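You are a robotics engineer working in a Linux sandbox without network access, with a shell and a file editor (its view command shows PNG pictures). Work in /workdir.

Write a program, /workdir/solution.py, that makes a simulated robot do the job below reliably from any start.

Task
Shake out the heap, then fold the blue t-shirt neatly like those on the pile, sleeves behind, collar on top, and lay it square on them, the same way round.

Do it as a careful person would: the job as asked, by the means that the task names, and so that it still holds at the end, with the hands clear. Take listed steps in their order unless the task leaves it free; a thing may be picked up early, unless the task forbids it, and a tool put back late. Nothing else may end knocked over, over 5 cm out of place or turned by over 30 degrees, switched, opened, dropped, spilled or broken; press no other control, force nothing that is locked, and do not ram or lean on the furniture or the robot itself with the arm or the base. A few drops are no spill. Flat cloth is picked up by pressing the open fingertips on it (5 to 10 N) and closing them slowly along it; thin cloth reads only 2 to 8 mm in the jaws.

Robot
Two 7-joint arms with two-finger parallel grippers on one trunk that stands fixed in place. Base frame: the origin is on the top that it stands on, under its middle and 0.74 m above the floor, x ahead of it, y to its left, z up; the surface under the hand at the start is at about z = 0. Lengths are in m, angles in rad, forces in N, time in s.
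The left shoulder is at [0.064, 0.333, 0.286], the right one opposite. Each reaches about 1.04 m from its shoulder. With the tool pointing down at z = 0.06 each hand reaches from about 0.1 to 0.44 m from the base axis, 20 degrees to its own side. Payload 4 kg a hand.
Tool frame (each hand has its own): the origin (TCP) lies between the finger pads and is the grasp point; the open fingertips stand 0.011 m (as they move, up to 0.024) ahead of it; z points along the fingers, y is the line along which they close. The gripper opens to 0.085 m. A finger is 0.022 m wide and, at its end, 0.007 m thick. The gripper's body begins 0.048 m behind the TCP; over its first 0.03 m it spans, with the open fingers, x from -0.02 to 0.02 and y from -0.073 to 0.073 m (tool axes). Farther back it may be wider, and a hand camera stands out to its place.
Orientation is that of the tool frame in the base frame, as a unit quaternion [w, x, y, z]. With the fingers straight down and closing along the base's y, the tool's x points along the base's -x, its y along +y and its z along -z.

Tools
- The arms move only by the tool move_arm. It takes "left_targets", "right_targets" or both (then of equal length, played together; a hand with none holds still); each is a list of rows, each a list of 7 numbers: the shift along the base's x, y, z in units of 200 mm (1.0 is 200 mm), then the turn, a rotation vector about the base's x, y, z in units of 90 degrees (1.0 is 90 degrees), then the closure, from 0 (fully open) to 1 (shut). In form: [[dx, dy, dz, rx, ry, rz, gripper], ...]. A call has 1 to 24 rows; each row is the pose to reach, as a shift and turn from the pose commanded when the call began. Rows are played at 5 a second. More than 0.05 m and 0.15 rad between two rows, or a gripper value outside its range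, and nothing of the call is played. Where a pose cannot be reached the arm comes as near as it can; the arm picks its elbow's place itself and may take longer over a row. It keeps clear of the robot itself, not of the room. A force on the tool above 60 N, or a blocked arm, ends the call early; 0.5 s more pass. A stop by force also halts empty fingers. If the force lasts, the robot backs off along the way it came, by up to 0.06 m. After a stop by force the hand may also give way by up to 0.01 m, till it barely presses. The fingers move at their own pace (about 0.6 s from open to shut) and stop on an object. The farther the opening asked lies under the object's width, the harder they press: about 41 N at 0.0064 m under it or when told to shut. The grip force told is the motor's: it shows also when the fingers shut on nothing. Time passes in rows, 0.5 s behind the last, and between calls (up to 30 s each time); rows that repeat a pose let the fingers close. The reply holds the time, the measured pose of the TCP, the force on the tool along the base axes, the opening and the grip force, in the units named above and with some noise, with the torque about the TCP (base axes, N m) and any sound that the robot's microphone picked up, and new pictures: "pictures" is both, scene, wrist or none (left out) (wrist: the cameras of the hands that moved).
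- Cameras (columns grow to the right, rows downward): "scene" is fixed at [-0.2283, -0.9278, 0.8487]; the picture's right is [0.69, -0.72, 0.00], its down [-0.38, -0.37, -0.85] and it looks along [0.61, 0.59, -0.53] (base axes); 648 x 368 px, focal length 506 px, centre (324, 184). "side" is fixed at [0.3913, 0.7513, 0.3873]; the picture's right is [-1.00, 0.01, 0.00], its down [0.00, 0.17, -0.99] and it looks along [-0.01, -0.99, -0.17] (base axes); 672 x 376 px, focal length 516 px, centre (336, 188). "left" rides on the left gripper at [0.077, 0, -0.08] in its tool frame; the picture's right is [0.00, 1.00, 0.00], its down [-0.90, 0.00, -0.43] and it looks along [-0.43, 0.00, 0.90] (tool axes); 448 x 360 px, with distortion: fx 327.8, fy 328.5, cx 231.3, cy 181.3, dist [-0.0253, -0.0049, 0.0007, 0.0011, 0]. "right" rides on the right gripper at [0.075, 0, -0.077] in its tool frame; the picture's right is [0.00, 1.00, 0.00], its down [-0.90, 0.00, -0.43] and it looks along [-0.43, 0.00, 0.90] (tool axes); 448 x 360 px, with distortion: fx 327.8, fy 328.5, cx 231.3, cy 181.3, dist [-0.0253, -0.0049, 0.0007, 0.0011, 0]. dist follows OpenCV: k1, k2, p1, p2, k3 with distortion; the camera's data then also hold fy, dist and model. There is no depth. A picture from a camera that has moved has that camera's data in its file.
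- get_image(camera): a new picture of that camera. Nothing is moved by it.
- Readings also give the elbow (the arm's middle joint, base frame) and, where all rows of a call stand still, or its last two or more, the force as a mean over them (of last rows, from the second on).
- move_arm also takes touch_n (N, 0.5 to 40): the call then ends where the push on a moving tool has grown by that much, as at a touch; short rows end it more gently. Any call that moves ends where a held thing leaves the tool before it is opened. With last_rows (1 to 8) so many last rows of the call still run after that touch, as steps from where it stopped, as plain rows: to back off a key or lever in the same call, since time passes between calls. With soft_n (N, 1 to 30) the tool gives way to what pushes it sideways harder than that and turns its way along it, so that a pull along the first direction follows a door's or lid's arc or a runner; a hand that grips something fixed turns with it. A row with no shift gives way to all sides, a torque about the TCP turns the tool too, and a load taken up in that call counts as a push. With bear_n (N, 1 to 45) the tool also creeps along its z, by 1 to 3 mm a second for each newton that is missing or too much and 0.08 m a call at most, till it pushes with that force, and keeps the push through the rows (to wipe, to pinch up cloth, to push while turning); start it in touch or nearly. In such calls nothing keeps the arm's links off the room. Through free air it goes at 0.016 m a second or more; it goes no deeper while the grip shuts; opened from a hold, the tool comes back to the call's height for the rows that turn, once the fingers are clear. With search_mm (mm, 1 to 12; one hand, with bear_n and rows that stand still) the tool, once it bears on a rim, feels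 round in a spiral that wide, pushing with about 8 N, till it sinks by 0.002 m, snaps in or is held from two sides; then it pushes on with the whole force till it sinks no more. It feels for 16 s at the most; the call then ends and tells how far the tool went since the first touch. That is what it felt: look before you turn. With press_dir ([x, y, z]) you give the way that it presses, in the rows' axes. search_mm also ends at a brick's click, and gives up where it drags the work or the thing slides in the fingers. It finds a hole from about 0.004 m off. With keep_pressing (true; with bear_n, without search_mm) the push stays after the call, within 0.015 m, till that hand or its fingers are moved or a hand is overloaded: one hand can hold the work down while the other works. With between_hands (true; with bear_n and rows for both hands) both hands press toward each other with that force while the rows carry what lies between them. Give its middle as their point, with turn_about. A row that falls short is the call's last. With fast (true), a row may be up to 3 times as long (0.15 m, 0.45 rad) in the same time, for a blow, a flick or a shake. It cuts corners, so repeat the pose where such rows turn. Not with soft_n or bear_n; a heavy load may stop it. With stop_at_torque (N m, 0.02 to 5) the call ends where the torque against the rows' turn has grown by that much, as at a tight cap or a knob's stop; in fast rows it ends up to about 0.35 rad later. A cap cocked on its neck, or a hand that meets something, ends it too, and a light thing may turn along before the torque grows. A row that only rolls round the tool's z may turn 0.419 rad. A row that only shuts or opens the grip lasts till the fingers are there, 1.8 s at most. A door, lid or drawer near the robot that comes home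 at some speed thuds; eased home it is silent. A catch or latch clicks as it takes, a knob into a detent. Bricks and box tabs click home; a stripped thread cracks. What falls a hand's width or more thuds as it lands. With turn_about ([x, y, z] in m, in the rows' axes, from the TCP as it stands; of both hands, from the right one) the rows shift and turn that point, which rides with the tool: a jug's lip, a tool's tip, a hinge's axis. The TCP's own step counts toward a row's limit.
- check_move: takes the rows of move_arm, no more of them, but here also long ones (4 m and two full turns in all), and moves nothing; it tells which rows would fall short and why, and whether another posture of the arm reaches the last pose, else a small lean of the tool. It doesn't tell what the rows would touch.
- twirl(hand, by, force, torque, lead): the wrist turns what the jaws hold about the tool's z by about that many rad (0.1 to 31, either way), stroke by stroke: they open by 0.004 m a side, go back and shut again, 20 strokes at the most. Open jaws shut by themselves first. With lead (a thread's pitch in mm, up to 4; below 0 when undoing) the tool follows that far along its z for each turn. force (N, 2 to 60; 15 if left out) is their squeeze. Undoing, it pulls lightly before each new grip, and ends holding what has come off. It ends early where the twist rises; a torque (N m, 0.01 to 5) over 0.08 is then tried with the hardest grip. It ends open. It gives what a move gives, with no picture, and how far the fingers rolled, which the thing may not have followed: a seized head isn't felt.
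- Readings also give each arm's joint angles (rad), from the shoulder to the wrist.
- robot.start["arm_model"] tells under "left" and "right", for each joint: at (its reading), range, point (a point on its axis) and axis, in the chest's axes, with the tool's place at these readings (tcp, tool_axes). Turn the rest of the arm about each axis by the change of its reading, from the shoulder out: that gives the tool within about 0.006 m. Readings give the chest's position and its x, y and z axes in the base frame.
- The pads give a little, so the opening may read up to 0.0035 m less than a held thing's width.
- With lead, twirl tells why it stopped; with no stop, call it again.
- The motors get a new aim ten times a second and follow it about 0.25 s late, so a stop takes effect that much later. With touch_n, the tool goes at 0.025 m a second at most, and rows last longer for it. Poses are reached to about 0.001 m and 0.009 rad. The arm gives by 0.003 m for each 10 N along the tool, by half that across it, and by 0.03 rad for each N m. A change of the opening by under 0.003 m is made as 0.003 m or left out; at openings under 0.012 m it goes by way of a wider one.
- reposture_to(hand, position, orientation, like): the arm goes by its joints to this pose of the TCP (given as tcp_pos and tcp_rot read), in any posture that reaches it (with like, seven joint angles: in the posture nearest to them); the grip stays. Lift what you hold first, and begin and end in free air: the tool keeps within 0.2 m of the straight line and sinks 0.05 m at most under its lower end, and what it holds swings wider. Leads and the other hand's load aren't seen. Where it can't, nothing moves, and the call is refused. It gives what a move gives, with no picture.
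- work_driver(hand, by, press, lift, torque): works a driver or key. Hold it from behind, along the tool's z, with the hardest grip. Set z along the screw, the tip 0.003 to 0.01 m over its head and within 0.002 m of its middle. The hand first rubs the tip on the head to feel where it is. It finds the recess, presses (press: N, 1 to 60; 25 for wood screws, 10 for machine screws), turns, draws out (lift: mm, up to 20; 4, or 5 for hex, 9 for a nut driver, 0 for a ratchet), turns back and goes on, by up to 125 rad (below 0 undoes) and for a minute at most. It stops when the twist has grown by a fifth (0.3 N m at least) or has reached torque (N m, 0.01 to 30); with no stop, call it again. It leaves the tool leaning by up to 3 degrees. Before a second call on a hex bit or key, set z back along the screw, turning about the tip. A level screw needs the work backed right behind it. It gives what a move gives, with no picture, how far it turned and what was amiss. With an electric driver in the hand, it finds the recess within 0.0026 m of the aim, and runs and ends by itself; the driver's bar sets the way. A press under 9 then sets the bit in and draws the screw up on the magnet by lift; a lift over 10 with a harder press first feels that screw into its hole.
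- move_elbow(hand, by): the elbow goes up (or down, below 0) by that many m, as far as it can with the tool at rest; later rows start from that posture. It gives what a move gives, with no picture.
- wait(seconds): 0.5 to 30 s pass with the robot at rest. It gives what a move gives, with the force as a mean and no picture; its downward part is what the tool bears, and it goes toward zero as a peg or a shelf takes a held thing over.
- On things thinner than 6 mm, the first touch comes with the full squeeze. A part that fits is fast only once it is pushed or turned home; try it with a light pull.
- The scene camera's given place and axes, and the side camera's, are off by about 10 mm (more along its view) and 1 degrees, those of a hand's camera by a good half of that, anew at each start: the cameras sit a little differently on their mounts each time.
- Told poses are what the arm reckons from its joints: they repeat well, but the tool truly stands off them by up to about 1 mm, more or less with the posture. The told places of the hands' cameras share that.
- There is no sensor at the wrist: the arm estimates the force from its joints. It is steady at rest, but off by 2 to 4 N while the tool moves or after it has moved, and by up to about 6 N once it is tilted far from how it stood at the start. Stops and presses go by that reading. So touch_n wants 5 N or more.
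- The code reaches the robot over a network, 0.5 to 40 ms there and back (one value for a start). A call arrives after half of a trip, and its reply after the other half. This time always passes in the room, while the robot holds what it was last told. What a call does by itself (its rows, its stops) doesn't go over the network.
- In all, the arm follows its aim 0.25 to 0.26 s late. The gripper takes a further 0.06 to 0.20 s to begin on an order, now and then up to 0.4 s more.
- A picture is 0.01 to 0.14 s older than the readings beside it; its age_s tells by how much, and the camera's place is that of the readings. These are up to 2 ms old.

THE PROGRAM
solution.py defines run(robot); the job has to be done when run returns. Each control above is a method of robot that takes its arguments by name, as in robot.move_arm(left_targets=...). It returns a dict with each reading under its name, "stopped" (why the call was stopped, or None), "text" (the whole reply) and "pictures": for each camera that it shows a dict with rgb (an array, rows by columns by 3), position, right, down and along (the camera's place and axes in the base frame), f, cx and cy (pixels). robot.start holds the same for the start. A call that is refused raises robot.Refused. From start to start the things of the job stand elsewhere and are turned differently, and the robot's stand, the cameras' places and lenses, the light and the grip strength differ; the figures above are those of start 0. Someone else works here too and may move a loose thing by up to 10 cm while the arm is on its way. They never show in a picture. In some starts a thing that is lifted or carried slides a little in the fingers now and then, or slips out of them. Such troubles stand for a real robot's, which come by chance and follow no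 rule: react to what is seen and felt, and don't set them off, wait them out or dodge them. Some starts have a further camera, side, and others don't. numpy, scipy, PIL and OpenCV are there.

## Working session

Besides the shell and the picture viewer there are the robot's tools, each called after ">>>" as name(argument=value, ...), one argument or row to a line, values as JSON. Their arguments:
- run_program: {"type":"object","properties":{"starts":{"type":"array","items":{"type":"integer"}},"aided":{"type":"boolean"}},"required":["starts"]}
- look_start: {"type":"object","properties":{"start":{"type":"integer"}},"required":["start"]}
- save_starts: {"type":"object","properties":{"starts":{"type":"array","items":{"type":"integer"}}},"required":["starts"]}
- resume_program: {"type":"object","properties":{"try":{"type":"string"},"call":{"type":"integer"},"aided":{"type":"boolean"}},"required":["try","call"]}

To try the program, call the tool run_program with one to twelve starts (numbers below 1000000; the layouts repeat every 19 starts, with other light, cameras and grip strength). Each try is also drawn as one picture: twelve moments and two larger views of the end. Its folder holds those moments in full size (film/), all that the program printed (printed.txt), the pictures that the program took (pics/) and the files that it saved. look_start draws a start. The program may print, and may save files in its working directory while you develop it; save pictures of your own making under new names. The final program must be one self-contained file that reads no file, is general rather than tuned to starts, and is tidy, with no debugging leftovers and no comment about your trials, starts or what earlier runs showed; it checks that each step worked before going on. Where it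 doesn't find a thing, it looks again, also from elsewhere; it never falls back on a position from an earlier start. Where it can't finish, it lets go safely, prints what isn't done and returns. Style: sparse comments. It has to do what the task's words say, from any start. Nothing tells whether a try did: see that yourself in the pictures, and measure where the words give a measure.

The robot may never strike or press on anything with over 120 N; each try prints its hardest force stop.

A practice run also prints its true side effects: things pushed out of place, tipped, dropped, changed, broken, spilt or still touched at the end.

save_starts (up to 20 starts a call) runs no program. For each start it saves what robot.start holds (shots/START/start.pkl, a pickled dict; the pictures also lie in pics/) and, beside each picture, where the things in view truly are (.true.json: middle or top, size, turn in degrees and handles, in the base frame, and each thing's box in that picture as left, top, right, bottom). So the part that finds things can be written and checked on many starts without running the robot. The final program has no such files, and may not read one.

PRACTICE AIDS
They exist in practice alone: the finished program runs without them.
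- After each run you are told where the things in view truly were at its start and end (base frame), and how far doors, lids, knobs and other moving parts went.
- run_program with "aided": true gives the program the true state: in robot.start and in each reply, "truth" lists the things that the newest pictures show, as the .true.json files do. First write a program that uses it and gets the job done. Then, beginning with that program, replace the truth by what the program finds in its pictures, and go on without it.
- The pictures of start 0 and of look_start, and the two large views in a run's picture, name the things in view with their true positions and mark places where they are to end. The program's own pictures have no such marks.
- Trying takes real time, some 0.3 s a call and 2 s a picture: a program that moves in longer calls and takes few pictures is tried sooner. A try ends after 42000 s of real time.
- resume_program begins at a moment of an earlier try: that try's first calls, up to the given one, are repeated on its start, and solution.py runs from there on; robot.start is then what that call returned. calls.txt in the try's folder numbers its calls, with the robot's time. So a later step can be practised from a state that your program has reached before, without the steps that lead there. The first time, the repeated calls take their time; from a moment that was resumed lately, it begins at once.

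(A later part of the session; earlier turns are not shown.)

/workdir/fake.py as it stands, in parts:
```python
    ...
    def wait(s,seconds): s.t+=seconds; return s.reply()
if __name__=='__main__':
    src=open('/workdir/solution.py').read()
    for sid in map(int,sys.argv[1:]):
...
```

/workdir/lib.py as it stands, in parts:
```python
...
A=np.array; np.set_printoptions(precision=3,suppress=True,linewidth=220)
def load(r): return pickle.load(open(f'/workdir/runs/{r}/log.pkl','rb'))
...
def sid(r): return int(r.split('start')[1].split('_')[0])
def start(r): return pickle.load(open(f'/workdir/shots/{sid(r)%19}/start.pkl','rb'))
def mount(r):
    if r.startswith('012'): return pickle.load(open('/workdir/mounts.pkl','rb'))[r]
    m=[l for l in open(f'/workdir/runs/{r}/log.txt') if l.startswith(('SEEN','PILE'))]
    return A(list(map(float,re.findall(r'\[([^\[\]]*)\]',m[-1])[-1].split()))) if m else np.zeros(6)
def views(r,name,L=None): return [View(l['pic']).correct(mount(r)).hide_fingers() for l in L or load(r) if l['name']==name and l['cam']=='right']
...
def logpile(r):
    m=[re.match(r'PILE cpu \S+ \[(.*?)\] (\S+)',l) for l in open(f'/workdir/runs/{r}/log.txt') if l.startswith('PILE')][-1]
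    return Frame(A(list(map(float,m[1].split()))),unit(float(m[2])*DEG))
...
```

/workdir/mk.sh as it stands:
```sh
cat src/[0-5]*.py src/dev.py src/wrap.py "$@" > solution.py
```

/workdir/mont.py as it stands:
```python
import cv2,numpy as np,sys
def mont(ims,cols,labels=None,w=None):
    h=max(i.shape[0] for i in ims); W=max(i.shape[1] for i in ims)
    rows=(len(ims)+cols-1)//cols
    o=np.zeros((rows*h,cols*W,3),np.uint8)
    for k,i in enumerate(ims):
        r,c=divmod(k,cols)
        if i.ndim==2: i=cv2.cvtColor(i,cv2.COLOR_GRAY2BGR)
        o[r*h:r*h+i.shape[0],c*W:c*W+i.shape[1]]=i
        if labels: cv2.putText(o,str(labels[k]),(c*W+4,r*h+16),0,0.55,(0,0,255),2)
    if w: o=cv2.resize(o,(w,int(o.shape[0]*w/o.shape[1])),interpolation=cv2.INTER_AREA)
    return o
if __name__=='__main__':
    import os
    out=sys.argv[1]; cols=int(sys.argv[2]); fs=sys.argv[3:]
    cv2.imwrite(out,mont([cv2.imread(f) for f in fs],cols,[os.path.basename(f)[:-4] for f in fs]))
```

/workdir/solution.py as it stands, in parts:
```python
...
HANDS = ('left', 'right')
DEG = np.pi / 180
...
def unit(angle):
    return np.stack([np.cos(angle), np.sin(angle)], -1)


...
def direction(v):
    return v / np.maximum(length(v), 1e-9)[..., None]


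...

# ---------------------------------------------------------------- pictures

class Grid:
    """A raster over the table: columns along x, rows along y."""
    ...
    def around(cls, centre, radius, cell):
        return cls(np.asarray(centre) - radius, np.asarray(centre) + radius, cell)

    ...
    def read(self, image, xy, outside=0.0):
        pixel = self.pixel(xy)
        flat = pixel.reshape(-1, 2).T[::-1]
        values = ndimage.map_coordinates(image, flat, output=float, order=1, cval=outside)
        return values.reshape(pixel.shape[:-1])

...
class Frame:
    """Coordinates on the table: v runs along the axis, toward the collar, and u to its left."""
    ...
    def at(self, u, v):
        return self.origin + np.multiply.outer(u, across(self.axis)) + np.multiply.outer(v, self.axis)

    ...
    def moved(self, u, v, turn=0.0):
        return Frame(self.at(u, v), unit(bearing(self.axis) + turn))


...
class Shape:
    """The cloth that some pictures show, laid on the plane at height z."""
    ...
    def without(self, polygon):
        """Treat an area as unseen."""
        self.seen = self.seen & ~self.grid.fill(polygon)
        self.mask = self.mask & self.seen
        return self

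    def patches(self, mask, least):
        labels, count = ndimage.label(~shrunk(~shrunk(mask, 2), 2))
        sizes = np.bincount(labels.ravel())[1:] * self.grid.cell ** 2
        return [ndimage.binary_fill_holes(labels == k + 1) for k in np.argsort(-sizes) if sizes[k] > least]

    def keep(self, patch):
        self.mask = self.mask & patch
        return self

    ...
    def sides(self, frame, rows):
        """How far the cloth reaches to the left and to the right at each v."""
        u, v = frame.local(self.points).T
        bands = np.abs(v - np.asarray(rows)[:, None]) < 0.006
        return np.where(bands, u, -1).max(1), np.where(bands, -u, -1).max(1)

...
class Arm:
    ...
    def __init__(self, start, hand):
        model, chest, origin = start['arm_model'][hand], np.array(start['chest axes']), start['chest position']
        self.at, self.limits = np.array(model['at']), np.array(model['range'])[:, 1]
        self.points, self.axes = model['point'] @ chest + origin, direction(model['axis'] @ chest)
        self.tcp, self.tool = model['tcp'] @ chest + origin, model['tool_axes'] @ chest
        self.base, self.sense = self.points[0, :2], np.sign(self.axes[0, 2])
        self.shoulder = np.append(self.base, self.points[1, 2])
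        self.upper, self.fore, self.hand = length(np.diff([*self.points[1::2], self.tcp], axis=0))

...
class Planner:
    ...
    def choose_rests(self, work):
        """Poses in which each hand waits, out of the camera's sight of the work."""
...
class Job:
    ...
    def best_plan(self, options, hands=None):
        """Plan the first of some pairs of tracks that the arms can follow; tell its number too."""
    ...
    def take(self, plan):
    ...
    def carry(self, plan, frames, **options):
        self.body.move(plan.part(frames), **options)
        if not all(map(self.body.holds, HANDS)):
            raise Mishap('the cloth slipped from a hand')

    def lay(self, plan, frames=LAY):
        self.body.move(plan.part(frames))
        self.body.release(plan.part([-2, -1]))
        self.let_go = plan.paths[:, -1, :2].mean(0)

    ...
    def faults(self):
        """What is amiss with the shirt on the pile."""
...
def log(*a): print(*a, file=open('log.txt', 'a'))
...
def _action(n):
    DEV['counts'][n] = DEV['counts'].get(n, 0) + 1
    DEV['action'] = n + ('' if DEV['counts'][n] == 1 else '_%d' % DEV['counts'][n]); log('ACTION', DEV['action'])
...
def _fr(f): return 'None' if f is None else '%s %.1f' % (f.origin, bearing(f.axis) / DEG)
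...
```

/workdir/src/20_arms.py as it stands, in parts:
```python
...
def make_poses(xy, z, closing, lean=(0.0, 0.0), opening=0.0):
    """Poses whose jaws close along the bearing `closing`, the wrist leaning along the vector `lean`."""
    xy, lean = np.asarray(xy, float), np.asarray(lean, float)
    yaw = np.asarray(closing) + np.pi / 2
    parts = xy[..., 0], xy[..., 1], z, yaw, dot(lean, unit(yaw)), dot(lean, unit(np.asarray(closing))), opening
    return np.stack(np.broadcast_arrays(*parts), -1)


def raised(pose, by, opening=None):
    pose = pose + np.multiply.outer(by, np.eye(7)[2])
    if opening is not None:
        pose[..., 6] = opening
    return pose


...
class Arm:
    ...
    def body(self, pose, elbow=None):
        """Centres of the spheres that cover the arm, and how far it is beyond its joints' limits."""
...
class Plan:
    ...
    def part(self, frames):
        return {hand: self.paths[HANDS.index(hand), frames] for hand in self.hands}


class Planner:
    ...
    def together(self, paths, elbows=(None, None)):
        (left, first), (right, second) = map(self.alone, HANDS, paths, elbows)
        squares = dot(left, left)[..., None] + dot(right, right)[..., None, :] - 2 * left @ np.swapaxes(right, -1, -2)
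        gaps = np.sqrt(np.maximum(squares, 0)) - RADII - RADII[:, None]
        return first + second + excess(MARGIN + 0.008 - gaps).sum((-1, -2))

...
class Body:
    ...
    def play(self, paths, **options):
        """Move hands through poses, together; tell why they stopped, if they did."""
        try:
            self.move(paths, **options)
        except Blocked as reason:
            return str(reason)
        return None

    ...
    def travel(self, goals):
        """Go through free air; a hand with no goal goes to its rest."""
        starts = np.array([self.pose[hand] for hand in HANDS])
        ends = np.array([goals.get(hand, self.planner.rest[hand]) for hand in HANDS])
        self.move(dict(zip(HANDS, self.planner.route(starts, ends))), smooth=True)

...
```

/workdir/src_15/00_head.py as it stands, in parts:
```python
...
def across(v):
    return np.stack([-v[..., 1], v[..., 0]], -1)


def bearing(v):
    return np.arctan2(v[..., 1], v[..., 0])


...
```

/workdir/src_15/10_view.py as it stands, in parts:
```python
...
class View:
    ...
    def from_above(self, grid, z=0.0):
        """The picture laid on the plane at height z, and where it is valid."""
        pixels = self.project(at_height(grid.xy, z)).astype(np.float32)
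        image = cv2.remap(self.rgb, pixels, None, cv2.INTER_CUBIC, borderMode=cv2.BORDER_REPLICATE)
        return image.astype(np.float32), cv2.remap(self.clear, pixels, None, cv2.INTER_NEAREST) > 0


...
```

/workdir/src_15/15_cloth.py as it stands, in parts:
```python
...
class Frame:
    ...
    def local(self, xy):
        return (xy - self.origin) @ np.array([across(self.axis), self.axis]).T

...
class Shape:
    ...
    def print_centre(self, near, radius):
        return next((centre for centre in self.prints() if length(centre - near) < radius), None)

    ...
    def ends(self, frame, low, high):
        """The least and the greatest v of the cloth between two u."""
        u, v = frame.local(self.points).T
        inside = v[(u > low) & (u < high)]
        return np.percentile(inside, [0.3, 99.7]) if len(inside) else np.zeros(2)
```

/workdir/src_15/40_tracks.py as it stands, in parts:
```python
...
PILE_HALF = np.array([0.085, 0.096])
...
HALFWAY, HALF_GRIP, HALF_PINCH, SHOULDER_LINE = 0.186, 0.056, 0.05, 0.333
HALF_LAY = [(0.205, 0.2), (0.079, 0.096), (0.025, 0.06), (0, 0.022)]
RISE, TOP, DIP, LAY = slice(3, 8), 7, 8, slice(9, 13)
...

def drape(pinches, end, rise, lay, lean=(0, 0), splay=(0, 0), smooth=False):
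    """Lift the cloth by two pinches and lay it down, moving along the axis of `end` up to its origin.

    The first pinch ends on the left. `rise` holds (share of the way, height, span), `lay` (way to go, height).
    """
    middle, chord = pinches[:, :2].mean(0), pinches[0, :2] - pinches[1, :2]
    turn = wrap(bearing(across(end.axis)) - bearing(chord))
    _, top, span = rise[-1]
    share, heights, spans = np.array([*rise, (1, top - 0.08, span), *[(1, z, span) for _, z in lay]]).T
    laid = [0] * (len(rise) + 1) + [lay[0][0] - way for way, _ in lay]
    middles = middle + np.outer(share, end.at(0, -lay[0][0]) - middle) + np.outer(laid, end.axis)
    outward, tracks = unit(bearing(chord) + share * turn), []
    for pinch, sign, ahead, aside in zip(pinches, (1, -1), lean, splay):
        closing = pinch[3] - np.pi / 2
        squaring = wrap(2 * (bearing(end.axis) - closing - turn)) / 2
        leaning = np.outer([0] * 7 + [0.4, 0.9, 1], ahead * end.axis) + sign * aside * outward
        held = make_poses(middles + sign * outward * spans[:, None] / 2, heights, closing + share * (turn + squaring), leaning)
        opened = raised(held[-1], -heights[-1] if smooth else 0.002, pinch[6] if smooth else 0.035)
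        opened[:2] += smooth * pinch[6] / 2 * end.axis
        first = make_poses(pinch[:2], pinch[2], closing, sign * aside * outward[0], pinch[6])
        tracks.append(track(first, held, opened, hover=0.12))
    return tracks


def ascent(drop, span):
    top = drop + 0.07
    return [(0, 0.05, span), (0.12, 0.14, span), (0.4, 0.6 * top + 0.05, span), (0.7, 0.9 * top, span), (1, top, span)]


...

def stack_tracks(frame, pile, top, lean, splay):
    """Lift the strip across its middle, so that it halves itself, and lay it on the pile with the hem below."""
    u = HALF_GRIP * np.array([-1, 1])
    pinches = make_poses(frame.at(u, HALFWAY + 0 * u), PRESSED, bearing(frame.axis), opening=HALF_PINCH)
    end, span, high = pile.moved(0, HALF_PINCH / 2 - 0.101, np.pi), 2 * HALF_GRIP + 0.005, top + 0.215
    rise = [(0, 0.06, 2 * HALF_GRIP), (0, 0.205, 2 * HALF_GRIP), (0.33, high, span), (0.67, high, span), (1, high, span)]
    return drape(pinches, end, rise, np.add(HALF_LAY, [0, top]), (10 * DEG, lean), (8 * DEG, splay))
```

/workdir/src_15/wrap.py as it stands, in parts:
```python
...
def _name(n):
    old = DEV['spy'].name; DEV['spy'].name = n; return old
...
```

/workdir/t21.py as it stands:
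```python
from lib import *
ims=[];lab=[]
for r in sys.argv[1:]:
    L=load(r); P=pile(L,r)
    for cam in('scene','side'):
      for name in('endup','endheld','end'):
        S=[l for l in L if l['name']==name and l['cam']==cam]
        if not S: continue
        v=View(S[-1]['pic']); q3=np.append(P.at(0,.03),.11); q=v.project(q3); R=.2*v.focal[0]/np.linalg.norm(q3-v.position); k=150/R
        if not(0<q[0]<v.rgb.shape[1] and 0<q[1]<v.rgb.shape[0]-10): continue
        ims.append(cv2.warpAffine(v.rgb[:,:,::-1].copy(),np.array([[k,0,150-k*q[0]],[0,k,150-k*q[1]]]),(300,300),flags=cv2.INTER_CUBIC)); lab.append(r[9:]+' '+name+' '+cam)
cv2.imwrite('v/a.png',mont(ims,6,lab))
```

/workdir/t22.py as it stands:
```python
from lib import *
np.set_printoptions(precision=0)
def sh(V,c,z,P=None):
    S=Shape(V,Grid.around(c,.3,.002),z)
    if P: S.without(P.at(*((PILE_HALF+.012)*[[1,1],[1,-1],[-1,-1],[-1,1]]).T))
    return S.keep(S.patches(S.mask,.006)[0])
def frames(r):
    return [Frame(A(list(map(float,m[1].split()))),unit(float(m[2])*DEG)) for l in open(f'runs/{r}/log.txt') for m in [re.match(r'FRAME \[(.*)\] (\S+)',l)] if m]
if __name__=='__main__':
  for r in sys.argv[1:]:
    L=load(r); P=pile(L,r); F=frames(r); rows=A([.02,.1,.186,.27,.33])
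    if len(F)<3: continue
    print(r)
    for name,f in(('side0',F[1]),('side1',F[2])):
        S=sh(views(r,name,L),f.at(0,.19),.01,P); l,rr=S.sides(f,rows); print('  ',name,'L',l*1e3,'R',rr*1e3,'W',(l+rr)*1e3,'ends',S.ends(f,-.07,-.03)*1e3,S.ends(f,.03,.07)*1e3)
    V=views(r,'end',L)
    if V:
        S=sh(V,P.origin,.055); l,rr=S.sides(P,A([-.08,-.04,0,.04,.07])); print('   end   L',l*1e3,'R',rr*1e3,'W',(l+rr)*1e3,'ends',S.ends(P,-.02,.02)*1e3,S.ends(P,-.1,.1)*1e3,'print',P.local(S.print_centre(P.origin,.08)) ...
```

```bash
cd /workdir; cat > res.py <<'EOF'
# res.py RUN 'overrides' : builds solution.py that goes on at the final stack of RUN
from lib import *
import os,base64
r=sys.argv[1]; L=load(r); S=start(r); lines=open(f'runs/{r}/log.txt').read().split('\n')
P=logpile(r); top=float([l for l in lines if l.startswith('PILE')][-1].split(']')[1].split()[1])
F=[Frame(A(list(map(float,m[1].split()))),unit(float(m[2])*DEG)) for l in lines for m in [re.match(r'FRAME \[(.*)\] (\S+)',l)] if m][-1]
post=A(list(map(float,re.search(r'PLACES cpu \S+ \[(.*?)\]',[l for l in lines if l.startswith('PLACES')][0])[1].split())))*DEG
m=re.search(r'array\(\[(.*?)\]\), np.float64\((.*?)\)',[l for l in lines if l.startswith('SURVEY')][0]); wall=(direction(A(eval(m[1]))),float(m[2]))
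sh=Shape(views(r,'side1',L),Grid.around(F.at(0,.19),.3,.002),.01); sh.without(P.at(*((PILE_HALF+.012)*[[1,1],[1,-1],[-1,-1],[-1,1]]).T)); sh.keep(sh.patches(sh.mask,.006)[0])
l,rr=sh.sides(F,np.linspace(.15,.32,10)); mid=F.moved(np.median(l-rr)/2,0)
shot=[l for l in L if l['name']=='pile2'][-1]
st={k:v for k,v in shot['read'].items() if k not in('truth',)}; st.update({k:S[k] for k in('arm_model','chest axes','chest position')})
for k in('chest axes','chest position'): st[k]=shot['read'].get(k,S[k])
pic={k:(np.zeros((360,448,3),'u1')[:2,:2] if k=='rgb' else v) for k,v in shot['pic'].items()}
st['pictures']={'right':pic,**{c:None for c in('scene','side') if any(l['cam']==c for l in L)}}
state=dict(start=st,pile=(P.origin,P.axis),top=top,mid=(mid.origin,mid.axis),post=post,wall=wall,mount=mount(r))
open('/tmp/var.py','w').write('''
import base64
_S = pickle.loads(base64.b64decode(%r))
POST = _S['post']
%s
def _run(spy):
    spy.start = _S['start']; spy.last = spy.start
    job = Job(spy); job.pile, job.top, job.posture = Frame(*_S['pile']), _S['top'], POST
    job.planner.wall, job.eye.mount = _S['wall'], _S['mount']; mid = Frame(*_S['mid'])
    job.planner.choose_rests(mid.at(0, .19)); job.has_moved = lambda: False
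    log('PILE cpu 0.0', _fr(job.pile), job.top, job.eye.mount); _action('end')
    EXPERIMENT(job, mid)
    print(job.faults())
class _Spy(Spy):
    def __init__(s, robot):
        s.robot, s.start, s.Refused, s.t, s.shots, s.last, s.n, s.name, s.calls = robot, _S['start'], robot.Refused, 0, [], None, 0, '', []
Spy = _Spy
if 'EXPERIMENT' not in globals():
  def EXPERIMENT(job, mid):
    plan, _ = job.best_plan([stack_tracks(mid, job.pile, job.top, *job.posture)], HANDS[::-1])
    job.take(plan); job.carry(plan, slice(3, 5)); job.carry(plan, slice(5, RISE.stop)); job.lay(plan)
'''%(base64.b64encode(pickle.dumps(state)).decode(),open(sys.argv[2]).read() if os.path.exists(sys.argv[2]) else sys.argv[2].replace(';;','\n')))
os.system('sh mk.sh /tmp/var.py')
print('resume',r,'call',shot['n'],'posture',post/DEG)
g={'__name__':'x'}; os.environ['SID']=str(sid(r)); os.chdir('/tmp'); exec(open('/workdir/solution.py').read(),g)
pl=g['Planner'](st); pl.wall=wall; pl.choose_rests(mid.at(0,.19)); p=pl.plan(g['stack_tracks'](mid,P,top,*g['POST']),HANDS[::-1]); print('strain',p.strain,'cost',p.cost)
print(np.round(p.paths[:,[1,4,7,9,12],3:6]/DEG).astype(int).tolist())
EOF
sed -i 's/(10 \* DEG, lean), (8 \* DEG, splay))/(10 * DEG, lean), (SPLAY, splay))/; s/^HALF_LAY = /SPLAY = 8 * DEG\nHALF_LAY = /' src/40_tracks.py
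python3 - <<'EOF'
import re
s=open('/workdir/src/40_tracks.py').read(); print(s[s.index('def drape'):s.index('def ascent')])
EOF
python3 res.py 015_start596 'pass'; python3 res.py 015_start596 'HALF_GRIP=0.038;;SPLAY=16*DEG;;POST=np.array([10,20])*DEG'
```

```text
def drape(pinches, end, rise, lay, lean=(0, 0), splay=(0, 0), smooth=False):
    """Lift the cloth by two pinches and lay it down, moving along the axis of `end` up to its origin.

    The first pinch ends on the left. `rise` holds (share of the way, height, span), `lay` (way to go, height).
    """
    middle, chord = pinches[:, :2].mean(0), pinches[0, :2] - pinches[1, :2]
    turn = wrap(bearing(across(end.axis)) - bearing(chord))
    _, top, span = rise[-1]
    share, heights, spans = np.array([*rise, (1, top - 0.08, span), *[(1, z, span) for _, z in lay]]).T
    laid = [0] * (len(rise) + 1) + [lay[0][0] - way for way, _ in lay]
    middles = middle + np.outer(share, end.at(0, -lay[0][0]) - middle) + np.outer(laid, end.axis)
    outward, tracks = unit(bearing(chord) + share * turn), []
    for pinch, sign, ahead, aside in zip(pinches, (1, -1), lean, splay):
        closing = pinch[3] - np.pi / 2
        squaring = wrap(2 * (bearing(end.axis) - closing - turn)) / 2
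        leaning = np.outer([0] * 7 + [0.4, 0.9, 1], ahead * end.axis) + sign * aside * outward
        held = make_poses(middles + sign * outward * spans[:, None] / 2, heights, closing + share * (turn + squaring), leaning)
        opened = raised(held[-1], -heights[-1] if smooth else 0.002, pinch[6] if smooth else 0.035)
        opened[:2] += smooth * pinch[6] / 2 * end.axis
        first = make_poses(pinch[:2], pinch[2], closing, sign * aside * outward[0], pinch[6])
        tracks.append(track(first, held, opened, hover=0.12))
    return tracks



resume 015_start596 call 109 posture [10. 20.]
strain 0.8893206627251258 cost 1.6031571972122463
[[[-117, -29, 0], [-119, -29, 1], [-65, -40, 4], [-65, -40, 4], [-67, -29, 11]], [[-115, 11, 0], [-118, 11, 0], [-67, 9, 0], [-67, 9, 0], [-67, 10, 10]]]
resume 015_start596 call 109 posture [10. 20.]
strain 0.16766253275467785 cost 3.510863758780125
[[[60, 26, 0], [59, 27, -1], [104, 45, -6], [104, 44, -5], [90, 32, -5]], [[-118, 14, 0], [-119, 15, 0], [-67, 15, 1], [-67, 16, 0], [-67, 16, 10]]]
```

>>> resume_program(
  try="015_start596",
  call=109,
  aided=true,
)

```text
start 596: the program ran to its end; ended at 261 s after 18 calls; force stops 0; side effects: none; picture: runs/016_start596/film.png
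truly, at the start (base frame, m): blue t-shirt middle [0.573, -0.176, 0.034], its own corners (two of the hem, then the upper outer ends) [[0.547, -0.268, 0.002], [0.606, -0.197, 0.001], [0.665, -0.138, 0.001], [0.469, -0.167, 0.001]], the middle of its top edge [0.577, -0.07, 0.009], 24% lying open; folded blue t-shirt middle [0.507, -0.487, 0.03], turned -67.0 degrees; folded blue t-shirt middle [0.497, -0.489, 0.01], turned -70.0 degrees
truly, at the end (base frame, m): blue t-shirt middle [0.494, -0.493, 0.058], its own corners (two of the hem, then the upper outer ends) [[0.56, -0.434, 0.051], [0.575, -0.508, 0.046], [0.531, -0.489, 0.045], [0.515, -0.473, 0.052]], the middle of its top edge [0.584, -0.451, 0.044], 27% lying open; folded blue t-shirt middle [0.507, -0.487, 0.03], turned -67.0 degrees; folded blue t-shirt middle [0.497, -0.489, 0.01], turned -70.0 degrees
truly, parts that move: dispatch carton front flap turns from -90 (shut) to 60 (open) degrees: 6 at the start, 6 to 6 on the way, 6 at the end; dispatch carton left flap turns from -90 (shut) to 60 (open) degrees: 7 at the start, 7 to 7 on the way, 7 at the end
[]
```

```bash
cd /workdir; cat > t34.py <<'EOF'
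from lib import *
from t22 import sh
np.set_printoptions(precision=0)
ims=[];lab=[]
for r in sys.argv[1:]:
    L=load(r); P=logpile(r); V=views(r,'end',L)
    T=[t for l in L if l['name']=='end' for t in l['truth'] or [] if t['name']=='blue t-shirt']
    f=lambda q:(P.local(A(q)[...,:2])*1000).round().astype(int).tolist()
    S=sh(V,P.origin,.06); l,rr=S.sides(P,A([-.08,-.04,0,.04,.07])); lg=S.print_centre(P.origin,.08)
    print(r[:3],r[9:],'L',l*1e3,'R',rr*1e3,'W',(l+rr)*1e3,'ends',S.ends(P,-.1,.1)*1e3,'print',f(lg) if lg is not None else None,*(('own',f(T[-1]['own_corners']),'top',T[-1]['top_z']) if T else ()))
    M=A([-across(P.axis),P.axis]); c=P.origin
    for v in V[:2]:
        g=Grid((-.15,-.15),(.15,.15),.001); g.xy=c+g.xy@M
        im,ok=v.from_above(g,.06); im=np.ascontiguousarray(np.clip(im,0,255).astype('u1')[::-1,:,::-1])
        cv2.rectangle(im,(60,50),(240,250),(0,255,255),1); ims.append(im); lab.append(r[:3]+' '+r[9:])
cv2.imwrite('v/a.png',mont(ims,6,lab))
EOF
python3 t34.py 015_start596 016_start596 | tail -2; cut -c1-200 runs/016_start596/log.txt
```

```text
015 596 L [ 85.  89.  98. 106. 103.] R [81. 87. 93. 98. 97.] W [166. 176. 191. 203. 200.] ends [-105.   92.] print [0, -20] own [[84, 74], [-57, 67], [-13, 33], [4, 22]] top 0.082
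016 596 L [82. 80. 85. 92. 97.] R [79. 85. 94. 96. 97.] W [161. 166. 179. 188. 194.] ends [-106.   89.] print [1, -23] own [[26, 70], [-48, 55], [-13, 21], [8, 13]] top 0.085
PILE cpu 0.0 [ 0.506 -0.485] 23.0 0.047176354680881015 [ 0.003 -0.     0.    -0.007  0.001  0.   ]
ACTION end
PLAN cpu 0.3 0 ('right', 'left') strain 0.2 cost 3.5
#1 t=235.8 move_arm r20 235.8s/12 | l [ 0.378 -0.084  0.138] F[-1 -1  1] w0.0508 q[ 0.8  0.6  0.2  1.7 -0.7  0.9 -1.2] | r [ 0.333 -0.164  0.139] F[3 2 1] w0.0488 q[ 1.   0.2  0.7  2.4 -0.7  0.5 -1.8]
#2 t=238.6 move_arm r4 2.8s/23 | l [ 0.38  -0.085  0.025] F[-2  0  6] w0.0584 q[ 0.7  0.8  0.1  1.7 -0.9  0.7 -1. ] | r [ 0.333 -0.164  0.026] F[ 0 -2 19] w0.0508 q[-0.   0.7 -0.6  2.5 -1.1 -0.2 -1.4]
#3 t=240.2 move_arm r1 1.6s/32 | l [ 0.381 -0.085  0.03 ] F[-2 -2  9] w0.0072 q[ 0.7  0.8  0.1  1.7 -0.9  0.7 -1. ] | r [ 0.334 -0.163  0.03 ] F[ 1  1 15] w0.0068 q[-0.   0.6 -0.6  2.5 -1.1 -0.2 -1.4]
#4 t=242.6 move_arm r6 2.4s/49 | l [ 0.379 -0.082  0.227] F[0 0 1] w0.0064 q[ 0.8  0.5  0.2  1.6 -0.6  1.1 -1.3] | r [ 0.333 -0.165  0.228] F[0 1 1] w0.0068 q[ 0.8 -0.   0.5  2.2 -0.2  0.8 -2.3] 
#5 t=246.0 move_arm r12 3.4s/66 | l [ 0.602 -0.382  0.28 ] F[-1 -2  0] w0.0064 q[ 0.9  1.1  0.5  0.5 -0.8  0.9 -2.5] | r [ 0.642 -0.479  0.285] F[-1  3  2] w0.0064 q[-0.2  0.9  0.5  0.5 -0.6  1.9 -0.8
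#8 t=248.3 move_arm r8 2.3s/54 | l [ 0.419 -0.466  0.093] F[0 1 2] w0.0064 q[ 1.2  1.3  0.4  0.5 -0.7  0.9 -2.5] | r [ 0.45  -0.56   0.092] F[4 4 4] w0.0064 q[-0.4  0.7  0.5  1.7 -0.7  1.1  0. ] 
#11 t=250.6 move_arm r3 2.3s/45 | l [ 0.418 -0.465  0.098] F[-1 -1 -1] w0.0356 q[ 1.2  1.3  0.4  0.5 -0.7  0.9 -2.5] | r [ 0.45  -0.559  0.098] F[2 3 2] w0.0356 q[-0.4  0.7  0.5  1.7 -0.7  1.1  0. ] 
#12 t=252.3 move_arm r2 1.7s/19 | l [ 0.418 -0.465  0.171] F[-2  0  0] w0.0356 q[ 1.2  1.2  0.4  0.5 -0.7  1.  -2.5] | r [ 0.45  -0.56   0.172] F[1 3 3] w0.0356 q[-0.4  0.6  0.5  1.6 -0.6  1.3 -0.1] 
#13 t=257.0 move_arm r20 4.7s/9 | l [0.18  0.146 0.435] F[ 0 -2  1] w0.0000 q[ 0.9 -0.2 -0.   1.6 -0.   1.7  0. ] | r [ 0.492 -0.461  0.391] F[ 0  2 -2] w0.0852 q[ 0.4  0.2  0.6  1.4  0.1  1.3 -0.8] 
#15 t=260.8 move_arm r16 3.8s/10 | l [0.18  0.145 0.435] F[ 0 -2  1] w0.0000 q[ 0.9 -0.2 -0.   1.6 -0.   1.7  0. ] | r [ 0.49  -0.513  0.31 ] F[1 2 2] w0.0852 q[-0.3  0.4  0.4  1.4 -0.5  1.4  1.8] 
FAULTS []
LOOK end [[0.56, -0.434, 0.051], [0.575, -0.508, 0.046], [0.531, -0.489, 0.045], [0.515, -0.473, 0.052]] [0.584, -0.451, 0.044] 0.27 0.085 [[0.612, -0.541, 0.052], [0.537, -0.373, 0.063], [0.396, -0.4
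```

View /workdir/v/a.png

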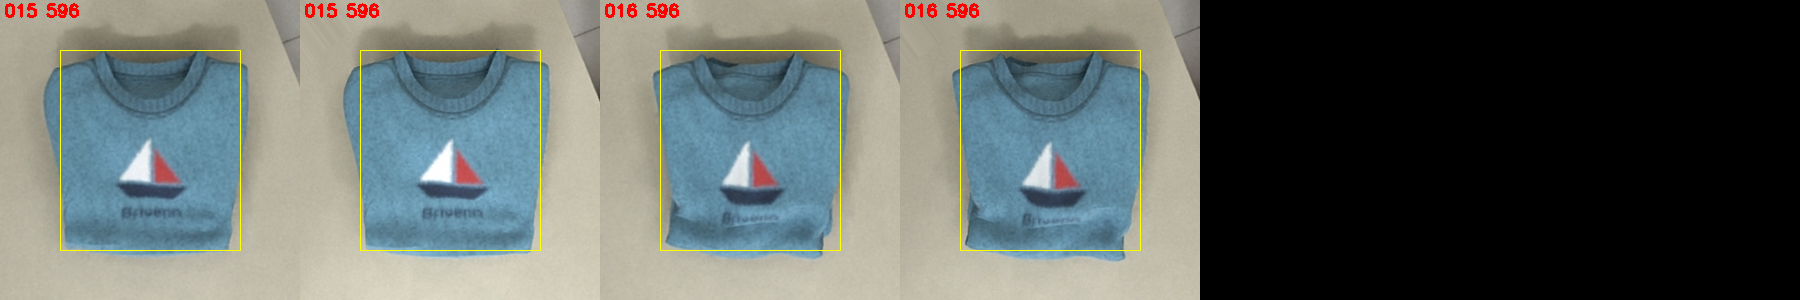

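```bash
cd /workdir; cat > /tmp/x.py <<'EOF'
HALF_GRIP=0.048; SPLAY=10*DEG; POST=np.array([10,20])*DEG
def EXPERIMENT(job, mid):
    plan, _ = job.best_plan([stack_tracks(mid, job.pile, job.top, *job.posture)], HANDS[::-1])
    job.take(plan); job.carry(plan, slice(3, 5)); job.carry(plan, slice(5, RISE.stop)); job.lay(plan)
    _name('before'); job.faults()
    P=job.pile
    poses=[]
    for u in (-0.055,0,0.055):
        p=make_poses(P.at(u,-0.08), job.top+0.009, bearing(across(P.axis)), opening=0.03)
        poses+=[raised(p,0.06),p,raised(p,0.06)]
    pl=job.planner.plan([np.array(poses)],('right',))
    job.body.travel(pl.part(0)); job.body.play(pl.part(slice(1,None)))
    _name('end')
EOF
python3 res.py 015_start596 /tmp/x.py
```

```text
resume 015_start596 call 109 posture [10. 20.]
strain 1.8067537286889164 cost 2.7154518612359806
[[[-114, -31, 0], [-117, -32, 1], [-65, -42, 4], [-65, -41, 4], [-68, -31, 10]], [[-106, 16, 0], [-115, 15, 0], [-66, 12, 0], [-67, 12, 0], [-66, 14, 10]]]
```

>>> resume_program(
  try="015_start596",
  call=109,
  aided=true,
)

```text
start 596: the program ran to its end; ended at 286 s after 34 calls; force stops 0; side effects: none; picture: runs/017_start596/film.png
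truly, at the start (base frame, m): blue t-shirt middle [0.573, -0.176, 0.034], its own corners (two of the hem, then the upper outer ends) [[0.547, -0.268, 0.002], [0.606, -0.197, 0.001], [0.665, -0.138, 0.001], [0.469, -0.167, 0.001]], the middle of its top edge [0.577, -0.07, 0.009], 24% lying open; folded blue t-shirt middle [0.507, -0.487, 0.03], turned -67.0 degrees; folded blue t-shirt middle [0.497, -0.489, 0.01], turned -70.0 degrees
truly, at the end (base frame, m): blue t-shirt middle [0.494, -0.493, 0.058], its own corners (two of the hem, then the upper outer ends) [[0.55, -0.418, 0.05], [0.566, -0.487, 0.054], [0.54, -0.493, 0.057], [0.53, -0.478, 0.052]], the middle of its top edge [0.576, -0.468, 0.042], 28% lying open; folded blue t-shirt middle [0.507, -0.487, 0.03], turned -67.0 degrees
truly, parts that move: dispatch carton front flap turns from -90 (shut) to 60 (open) degrees: 6 at the start, 6 to 6 on the way, 6 at the end; dispatch carton left flap turns from -90 (shut) to 60 (open) degrees: 7 at the start, 7 to 7 on the way, 7 at the end
[]
```

```bash
cd /workdir; python3 t34.py 015_start596 016_start596 017_start596 | tail -3; grep -v '^#' runs/017_start596/log.txt | cut -c1-200;  grep '^#' runs/017_start596/log.txt | tail -6| cut -c1-200
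```

```text
015 596 L [ 85.  89.  98. 106. 103.] R [81. 87. 93. 98. 97.] W [166. 176. 191. 203. 200.] ends [-105.   92.] print [0, -20] own [[84, 74], [-57, 67], [-13, 33], [4, 22]] top 0.082
016 596 L [82. 80. 85. 92. 97.] R [79. 85. 94. 96. 97.] W [161. 166. 179. 188. 194.] ends [-106.   89.] print [1, -23] own [[26, 70], [-48, 55], [-13, 21], [8, 13]] top 0.085
017 596 L [83. 82. 87. 93. 87.] R [ 84.  88.  94. 102.  99.] W [166. 170. 181. 195. 186.] ends [-108.   86.] print [-6, -22] own [[44, 67], [-25, 54], [-21, 28], [-3, 25]] top 0.083
PILE cpu 0.0 [ 0.506 -0.485] 23.0 0.047176354680881015 [ 0.003 -0.     0.    -0.007  0.001  0.   ]
ACTION end
PLAN cpu 0.3 0 ('right', 'left') strain 1.8 cost 2.7
FAULTS []
LOOK before [[0.55, -0.418, 0.049], [0.566, -0.487, 0.054], [0.54, -0.493, 0.057], [0.53, -0.478, 0.052]] [0.576, -0.468, 0.042] 0.28 0.083 [[0.609, -0.549, 0.042], [0.545, -0.382, 0.06], [0.389, -0.4
FAULTS []
LOOK end [[0.55, -0.418, 0.05], [0.566, -0.487, 0.054], [0.54, -0.493, 0.057], [0.53, -0.478, 0.052]] [0.576, -0.468, 0.042] 0.28 0.083 [[0.609, -0.549, 0.042], [0.544, -0.382, 0.06], [0.386, -0.452, 
#25 t=270.3 move_arm r15 3.7s/8 | l [0.18  0.146 0.434] F[-1  0  0] w0.0000 q[ 1.  -0.2 -0.   1.6 -0.   1.7  0. ] | r [ 0.471 -0.539  0.221] F[1 3 0] w0.0552 q[ 0.2  0.5  1.   1.7 -0.4  1.  -0.1] 
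#26 t=273.5 reposture r0 3.2s/8 | r [ 0.472 -0.539  0.222] F[2 2 0] w0.0552 q[-0.4  0.4  0.   1.7  0.1  1.  -0.6] 
#27 t=276.6 move_arm r13 3.1s/8 | l [0.18  0.146 0.434] F[0 0 0] w0.0000 q[ 1.  -0.2 -0.   1.6 -0.   1.7  0. ] | r [ 0.453 -0.567  0.139] F[2 1 2] w0.0300 q[-0.3  0.6  0.4  1.7 -0.3  0.9 -2. ] 
#28 t=280.3 move_arm r16 3.7s/40 | r [ 0.41  -0.466  0.14 ] F[-1  0  0] w0.0300 q[-0.   0.4  0.4  2.  -0.2  0.8 -2.1] 
#29 t=282.3 move_arm r6 2.0s/5 | l [0.18  0.146 0.434] F[0 0 0] w0.0000 q[ 1.  -0.2 -0.   1.6 -0.   1.7  0. ] | r [ 0.525 -0.464  0.391] F[ 1  1 -2] w0.0852 q[ 0.1  0.6  0.4  0.9  0.   1.9 -2. ] 
#31 t=286.0 move_arm r16 3.7s/7 | l [0.18  0.146 0.434] F[-1  0  0] w0.0000 q[ 1.  -0.2 -0.   1.6 -0.   1.7  0. ] | r [ 0.475 -0.478  0.31 ] F[2 3 0] w0.0852 q[-0.2  0.1  0.2  1.8 -0.1  1.   0.1] 
```

View /workdir/v/a.png

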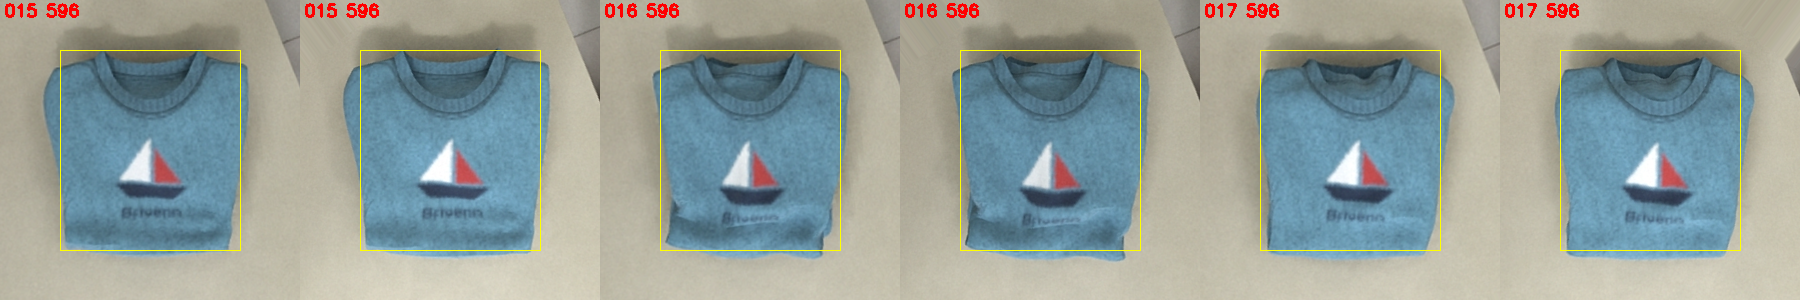

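```bash
cd /workdir; python3 res.py 015_start589 'HALF_GRIP=0.048;;SPLAY=10*DEG;;POST=np.array([10,12])*DEG'
```

```text
resume 015_start589 call 81 posture [10. 10.]
strain 0.13566571769343008 cost 2.8594528656613405
[[[-104, -33, 0], [-104, -28, 0], [-78, -26, -1], [-78, -26, -3], [-80, -23, -3]], [[-101, 14, 0], [-103, 19, 0], [-78, 19, 0], [-77, 19, 2], [-76, 18, 14]]]
```

>>> resume_program(
  try="015_start589",
  call=81,
  aided=true,
)

```text
start 589: the program ran to its end; ended at 204 s after 23 calls; force stops 0; side effects: none; picture: runs/018_start589/film.png
truly, at the start (base frame, m): blue t-shirt middle [0.473, -0.26, 0.034], its own corners (two of the hem, then the upper outer ends) [[0.379, -0.24, 0.002], [0.455, -0.294, 0.001], [0.518, -0.349, 0.001], [0.475, -0.156, 0.001]], the middle of its top edge [0.579, -0.256, 0.009], 24% lying open; folded blue t-shirt middle [0.261, -0.486, 0.03], turned -77.0 degrees; folded blue t-shirt middle [0.254, -0.479, 0.01], turned -80.0 degrees
truly, at the end (base frame, m): blue t-shirt middle [0.249, -0.482, 0.056], its own corners (two of the hem, then the upper outer ends) [[0.308, -0.421, 0.049], [0.31, -0.5, 0.045], [0.304, -0.48, 0.048], [0.295, -0.467, 0.043]], the middle of its top edge [0.353, -0.463, 0.042], 29% lying open; folded blue t-shirt middle [0.261, -0.486, 0.03], turned -77.0 degrees; folded blue t-shirt middle [0.254, -0.479, 0.01], turned -80.0 degrees
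truly, parts that move: dispatch carton front flap turns from -90 (shut) to 60 (open) degrees: 6 at the start, 6 to 6 on the way, 6 at the end; dispatch carton left flap turns from -90 (shut) to 60 (open) degrees: 7 at the start, 7 to 7 on the way, 7 at the end
[]
```

```bash
cd /workdir; python3 t21.py 018_start589; cp v/a.png v/b.png; python3 t34.py 015_start589 018_start589 | tail -2; python3 -c "
import cv2,numpy as np
a=cv2.imread('v/a.png');b=cv2.imread('v/b.png');cv2.imwrite('v/a.png',np.vstack([a,b]))"
```

```text
015 589 L [ 76.  89. 100.  97.  85.] R [72. 76. 77. 77. 73.] W [148. 165. 177. 174. 158.] ends [-100.   96.] print [7, -5] own [[105, 49], [-41, 47], [-6, 34], [18, 19]] top 0.088
018 589 L [78. 81. 91. 97. 92.] R [72. 74. 78. 80. 79.] W [150. 156. 169. 178. 171.] ends [-102.   94.] print [4, -9] own [[54, 60], [-24, 45], [-3, 43], [11, 37]] top 0.078
```

View /workdir/v/a.png

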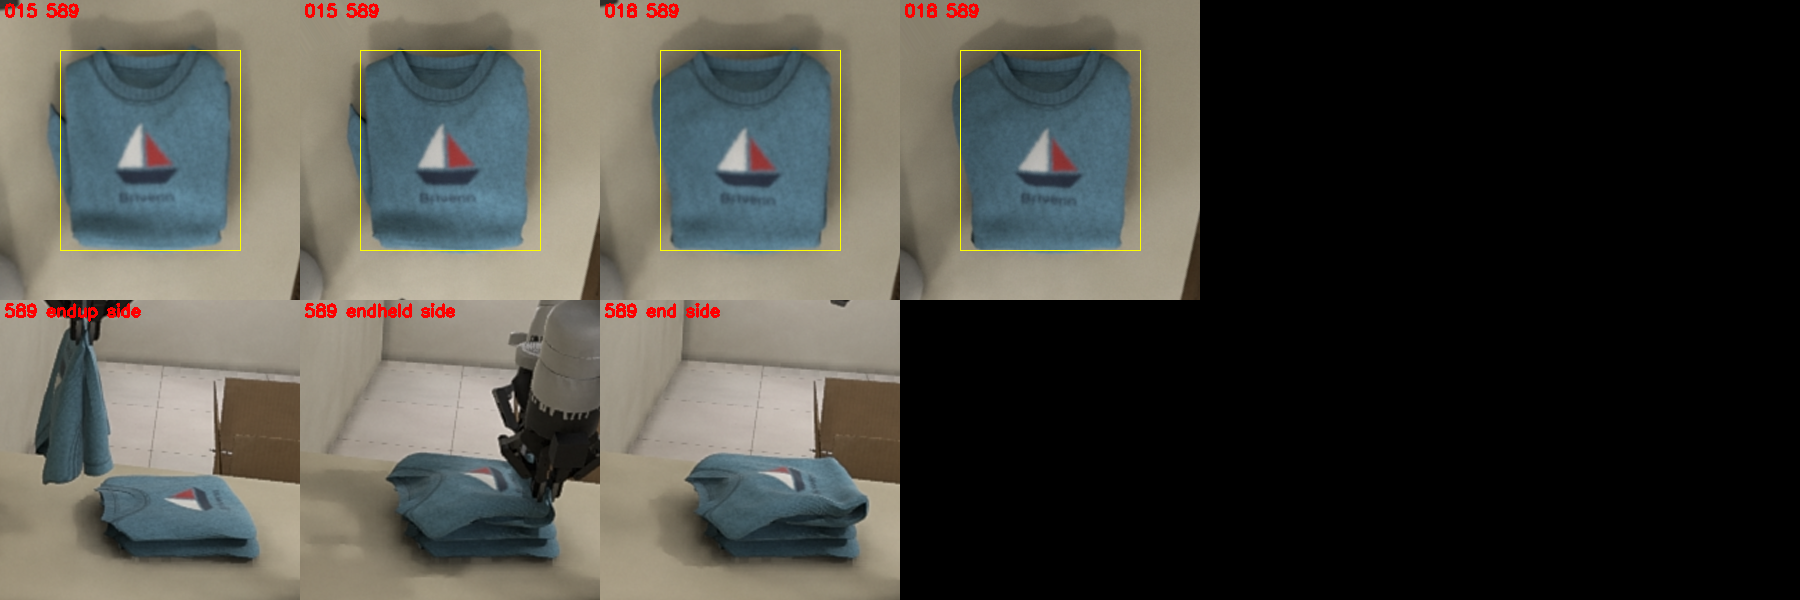

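```bash
cd /workdir; cat > /tmp/x.py <<'EOF'
HALF_GRIP=0.048; SPLAY=10*DEG; POST=np.array([10,12])*DEG; SWING=(14,10)
def EXPERIMENT(job, mid):
    plan, _ = job.best_plan([stack_tracks(mid, job.pile, job.top, *job.posture)], HANDS[::-1])
    for k in (0,1):
        p=plan.paths[k]; p[3:,4]=p[1,4]+np.sign(p[1,4])*SWING[k]*DEG; p[3,4]=(p[3,4]+p[1,4])/2
    log('STRAIN',job.planner.together(plan.paths))
    job.take(plan); job.carry(plan, slice(3, 5)); job.carry(plan, slice(5, RISE.stop)); job.lay(plan)
EOF
python3 res.py 015_start589 /tmp/x.py
cat > cmp.sh <<'EOF'
python3 t21.py $(echo $@ | awk '{print $NF}'); cp v/a.png v/b.png; python3 t34.py "$@" | grep own; python3 -c "
import cv2,numpy as np
a=cv2.imread('v/a.png');b=cv2.imread('v/b.png');cv2.imwrite('v/a.png',np.vstack([a,b]))"; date
EOF
```

```text
resume 015_start589 call 81 posture [10. 10.]
strain 0.13566571769343008 cost 2.8594528656613405
[[[-104, -33, 0], [-104, -28, 0], [-78, -26, -1], [-78, -26, -3], [-80, -23, -3]], [[-101, 14, 0], [-103, 19, 0], [-78, 19, 0], [-77, 19, 2], [-76, 18, 14]]]
```

>>> resume_program(
  try="015_start589",
  call=81,
  aided=true,
)

```text
start 589: the program ran to its end; ended at 202 s after 25 calls; force stops 0; side effects: none; picture: runs/019_start589/film.png
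truly, at the start (base frame, m): blue t-shirt middle [0.473, -0.26, 0.034], its own corners (two of the hem, then the upper outer ends) [[0.379, -0.24, 0.002], [0.455, -0.294, 0.001], [0.518, -0.349, 0.001], [0.475, -0.156, 0.001]], the middle of its top edge [0.579, -0.256, 0.009], 24% lying open; folded blue t-shirt middle [0.261, -0.486, 0.03], turned -77.0 degrees; folded blue t-shirt middle [0.254, -0.479, 0.01], turned -80.0 degrees
truly, at the end (base frame, m): blue t-shirt middle [0.248, -0.487, 0.059], its own corners (two of the hem, then the upper outer ends) [[0.304, -0.444, 0.046], [0.292, -0.5, 0.047], [0.29, -0.48, 0.042], [0.274, -0.455, 0.063]], the middle of its top edge [0.351, -0.468, 0.042], 27% lying open; folded blue t-shirt middle [0.261, -0.486, 0.03], turned -77.0 degrees; folded blue t-shirt middle [0.254, -0.479, 0.01], turned -80.0 degrees
truly, parts that move: dispatch carton front flap turns from -90 (shut) to 60 (open) degrees: 6 at the start, 6 to 6 on the way, 6 at the end; dispatch carton left flap turns from -90 (shut) to 60 (open) degrees: 7 at the start, 7 to 7 on the way, 7 at the end
[]
```

```bash
cd /workdir; sh cmp.sh 015_start589 018_start589 019_start589; grep STRAIN runs/019_start589/log.txt
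```

```text
015 589 L [ 76.  89. 100.  97.  85.] R [72. 76. 77. 77. 73.] W [148. 165. 177. 174. 158.] ends [-100.   96.] print [7, -5] own [[105, 49], [-41, 47], [-6, 34], [18, 19]] top 0.088
018 589 L [78. 81. 91. 97. 92.] R [72. 74. 78. 80. 79.] W [150. 156. 169. 178. 171.] ends [-102.   94.] print [4, -9] own [[54, 60], [-24, 45], [-3, 43], [11, 37]] top 0.078
019 589 L [73. 76. 81. 85. 79.] R [70. 76. 79. 81. 78.] W [143. 152. 160. 165. 158.] ends [-99.  93.] print [2, -10] own [[32, 51], [-20, 27], [0, 30], [28, 19]] top 0.086
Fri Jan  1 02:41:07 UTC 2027
STRAIN [ 0.003  0.102  0.136  6.625  0.     0.     0.     0.     0.     0.     0.     0.    10.055 10.742  0.056]
```

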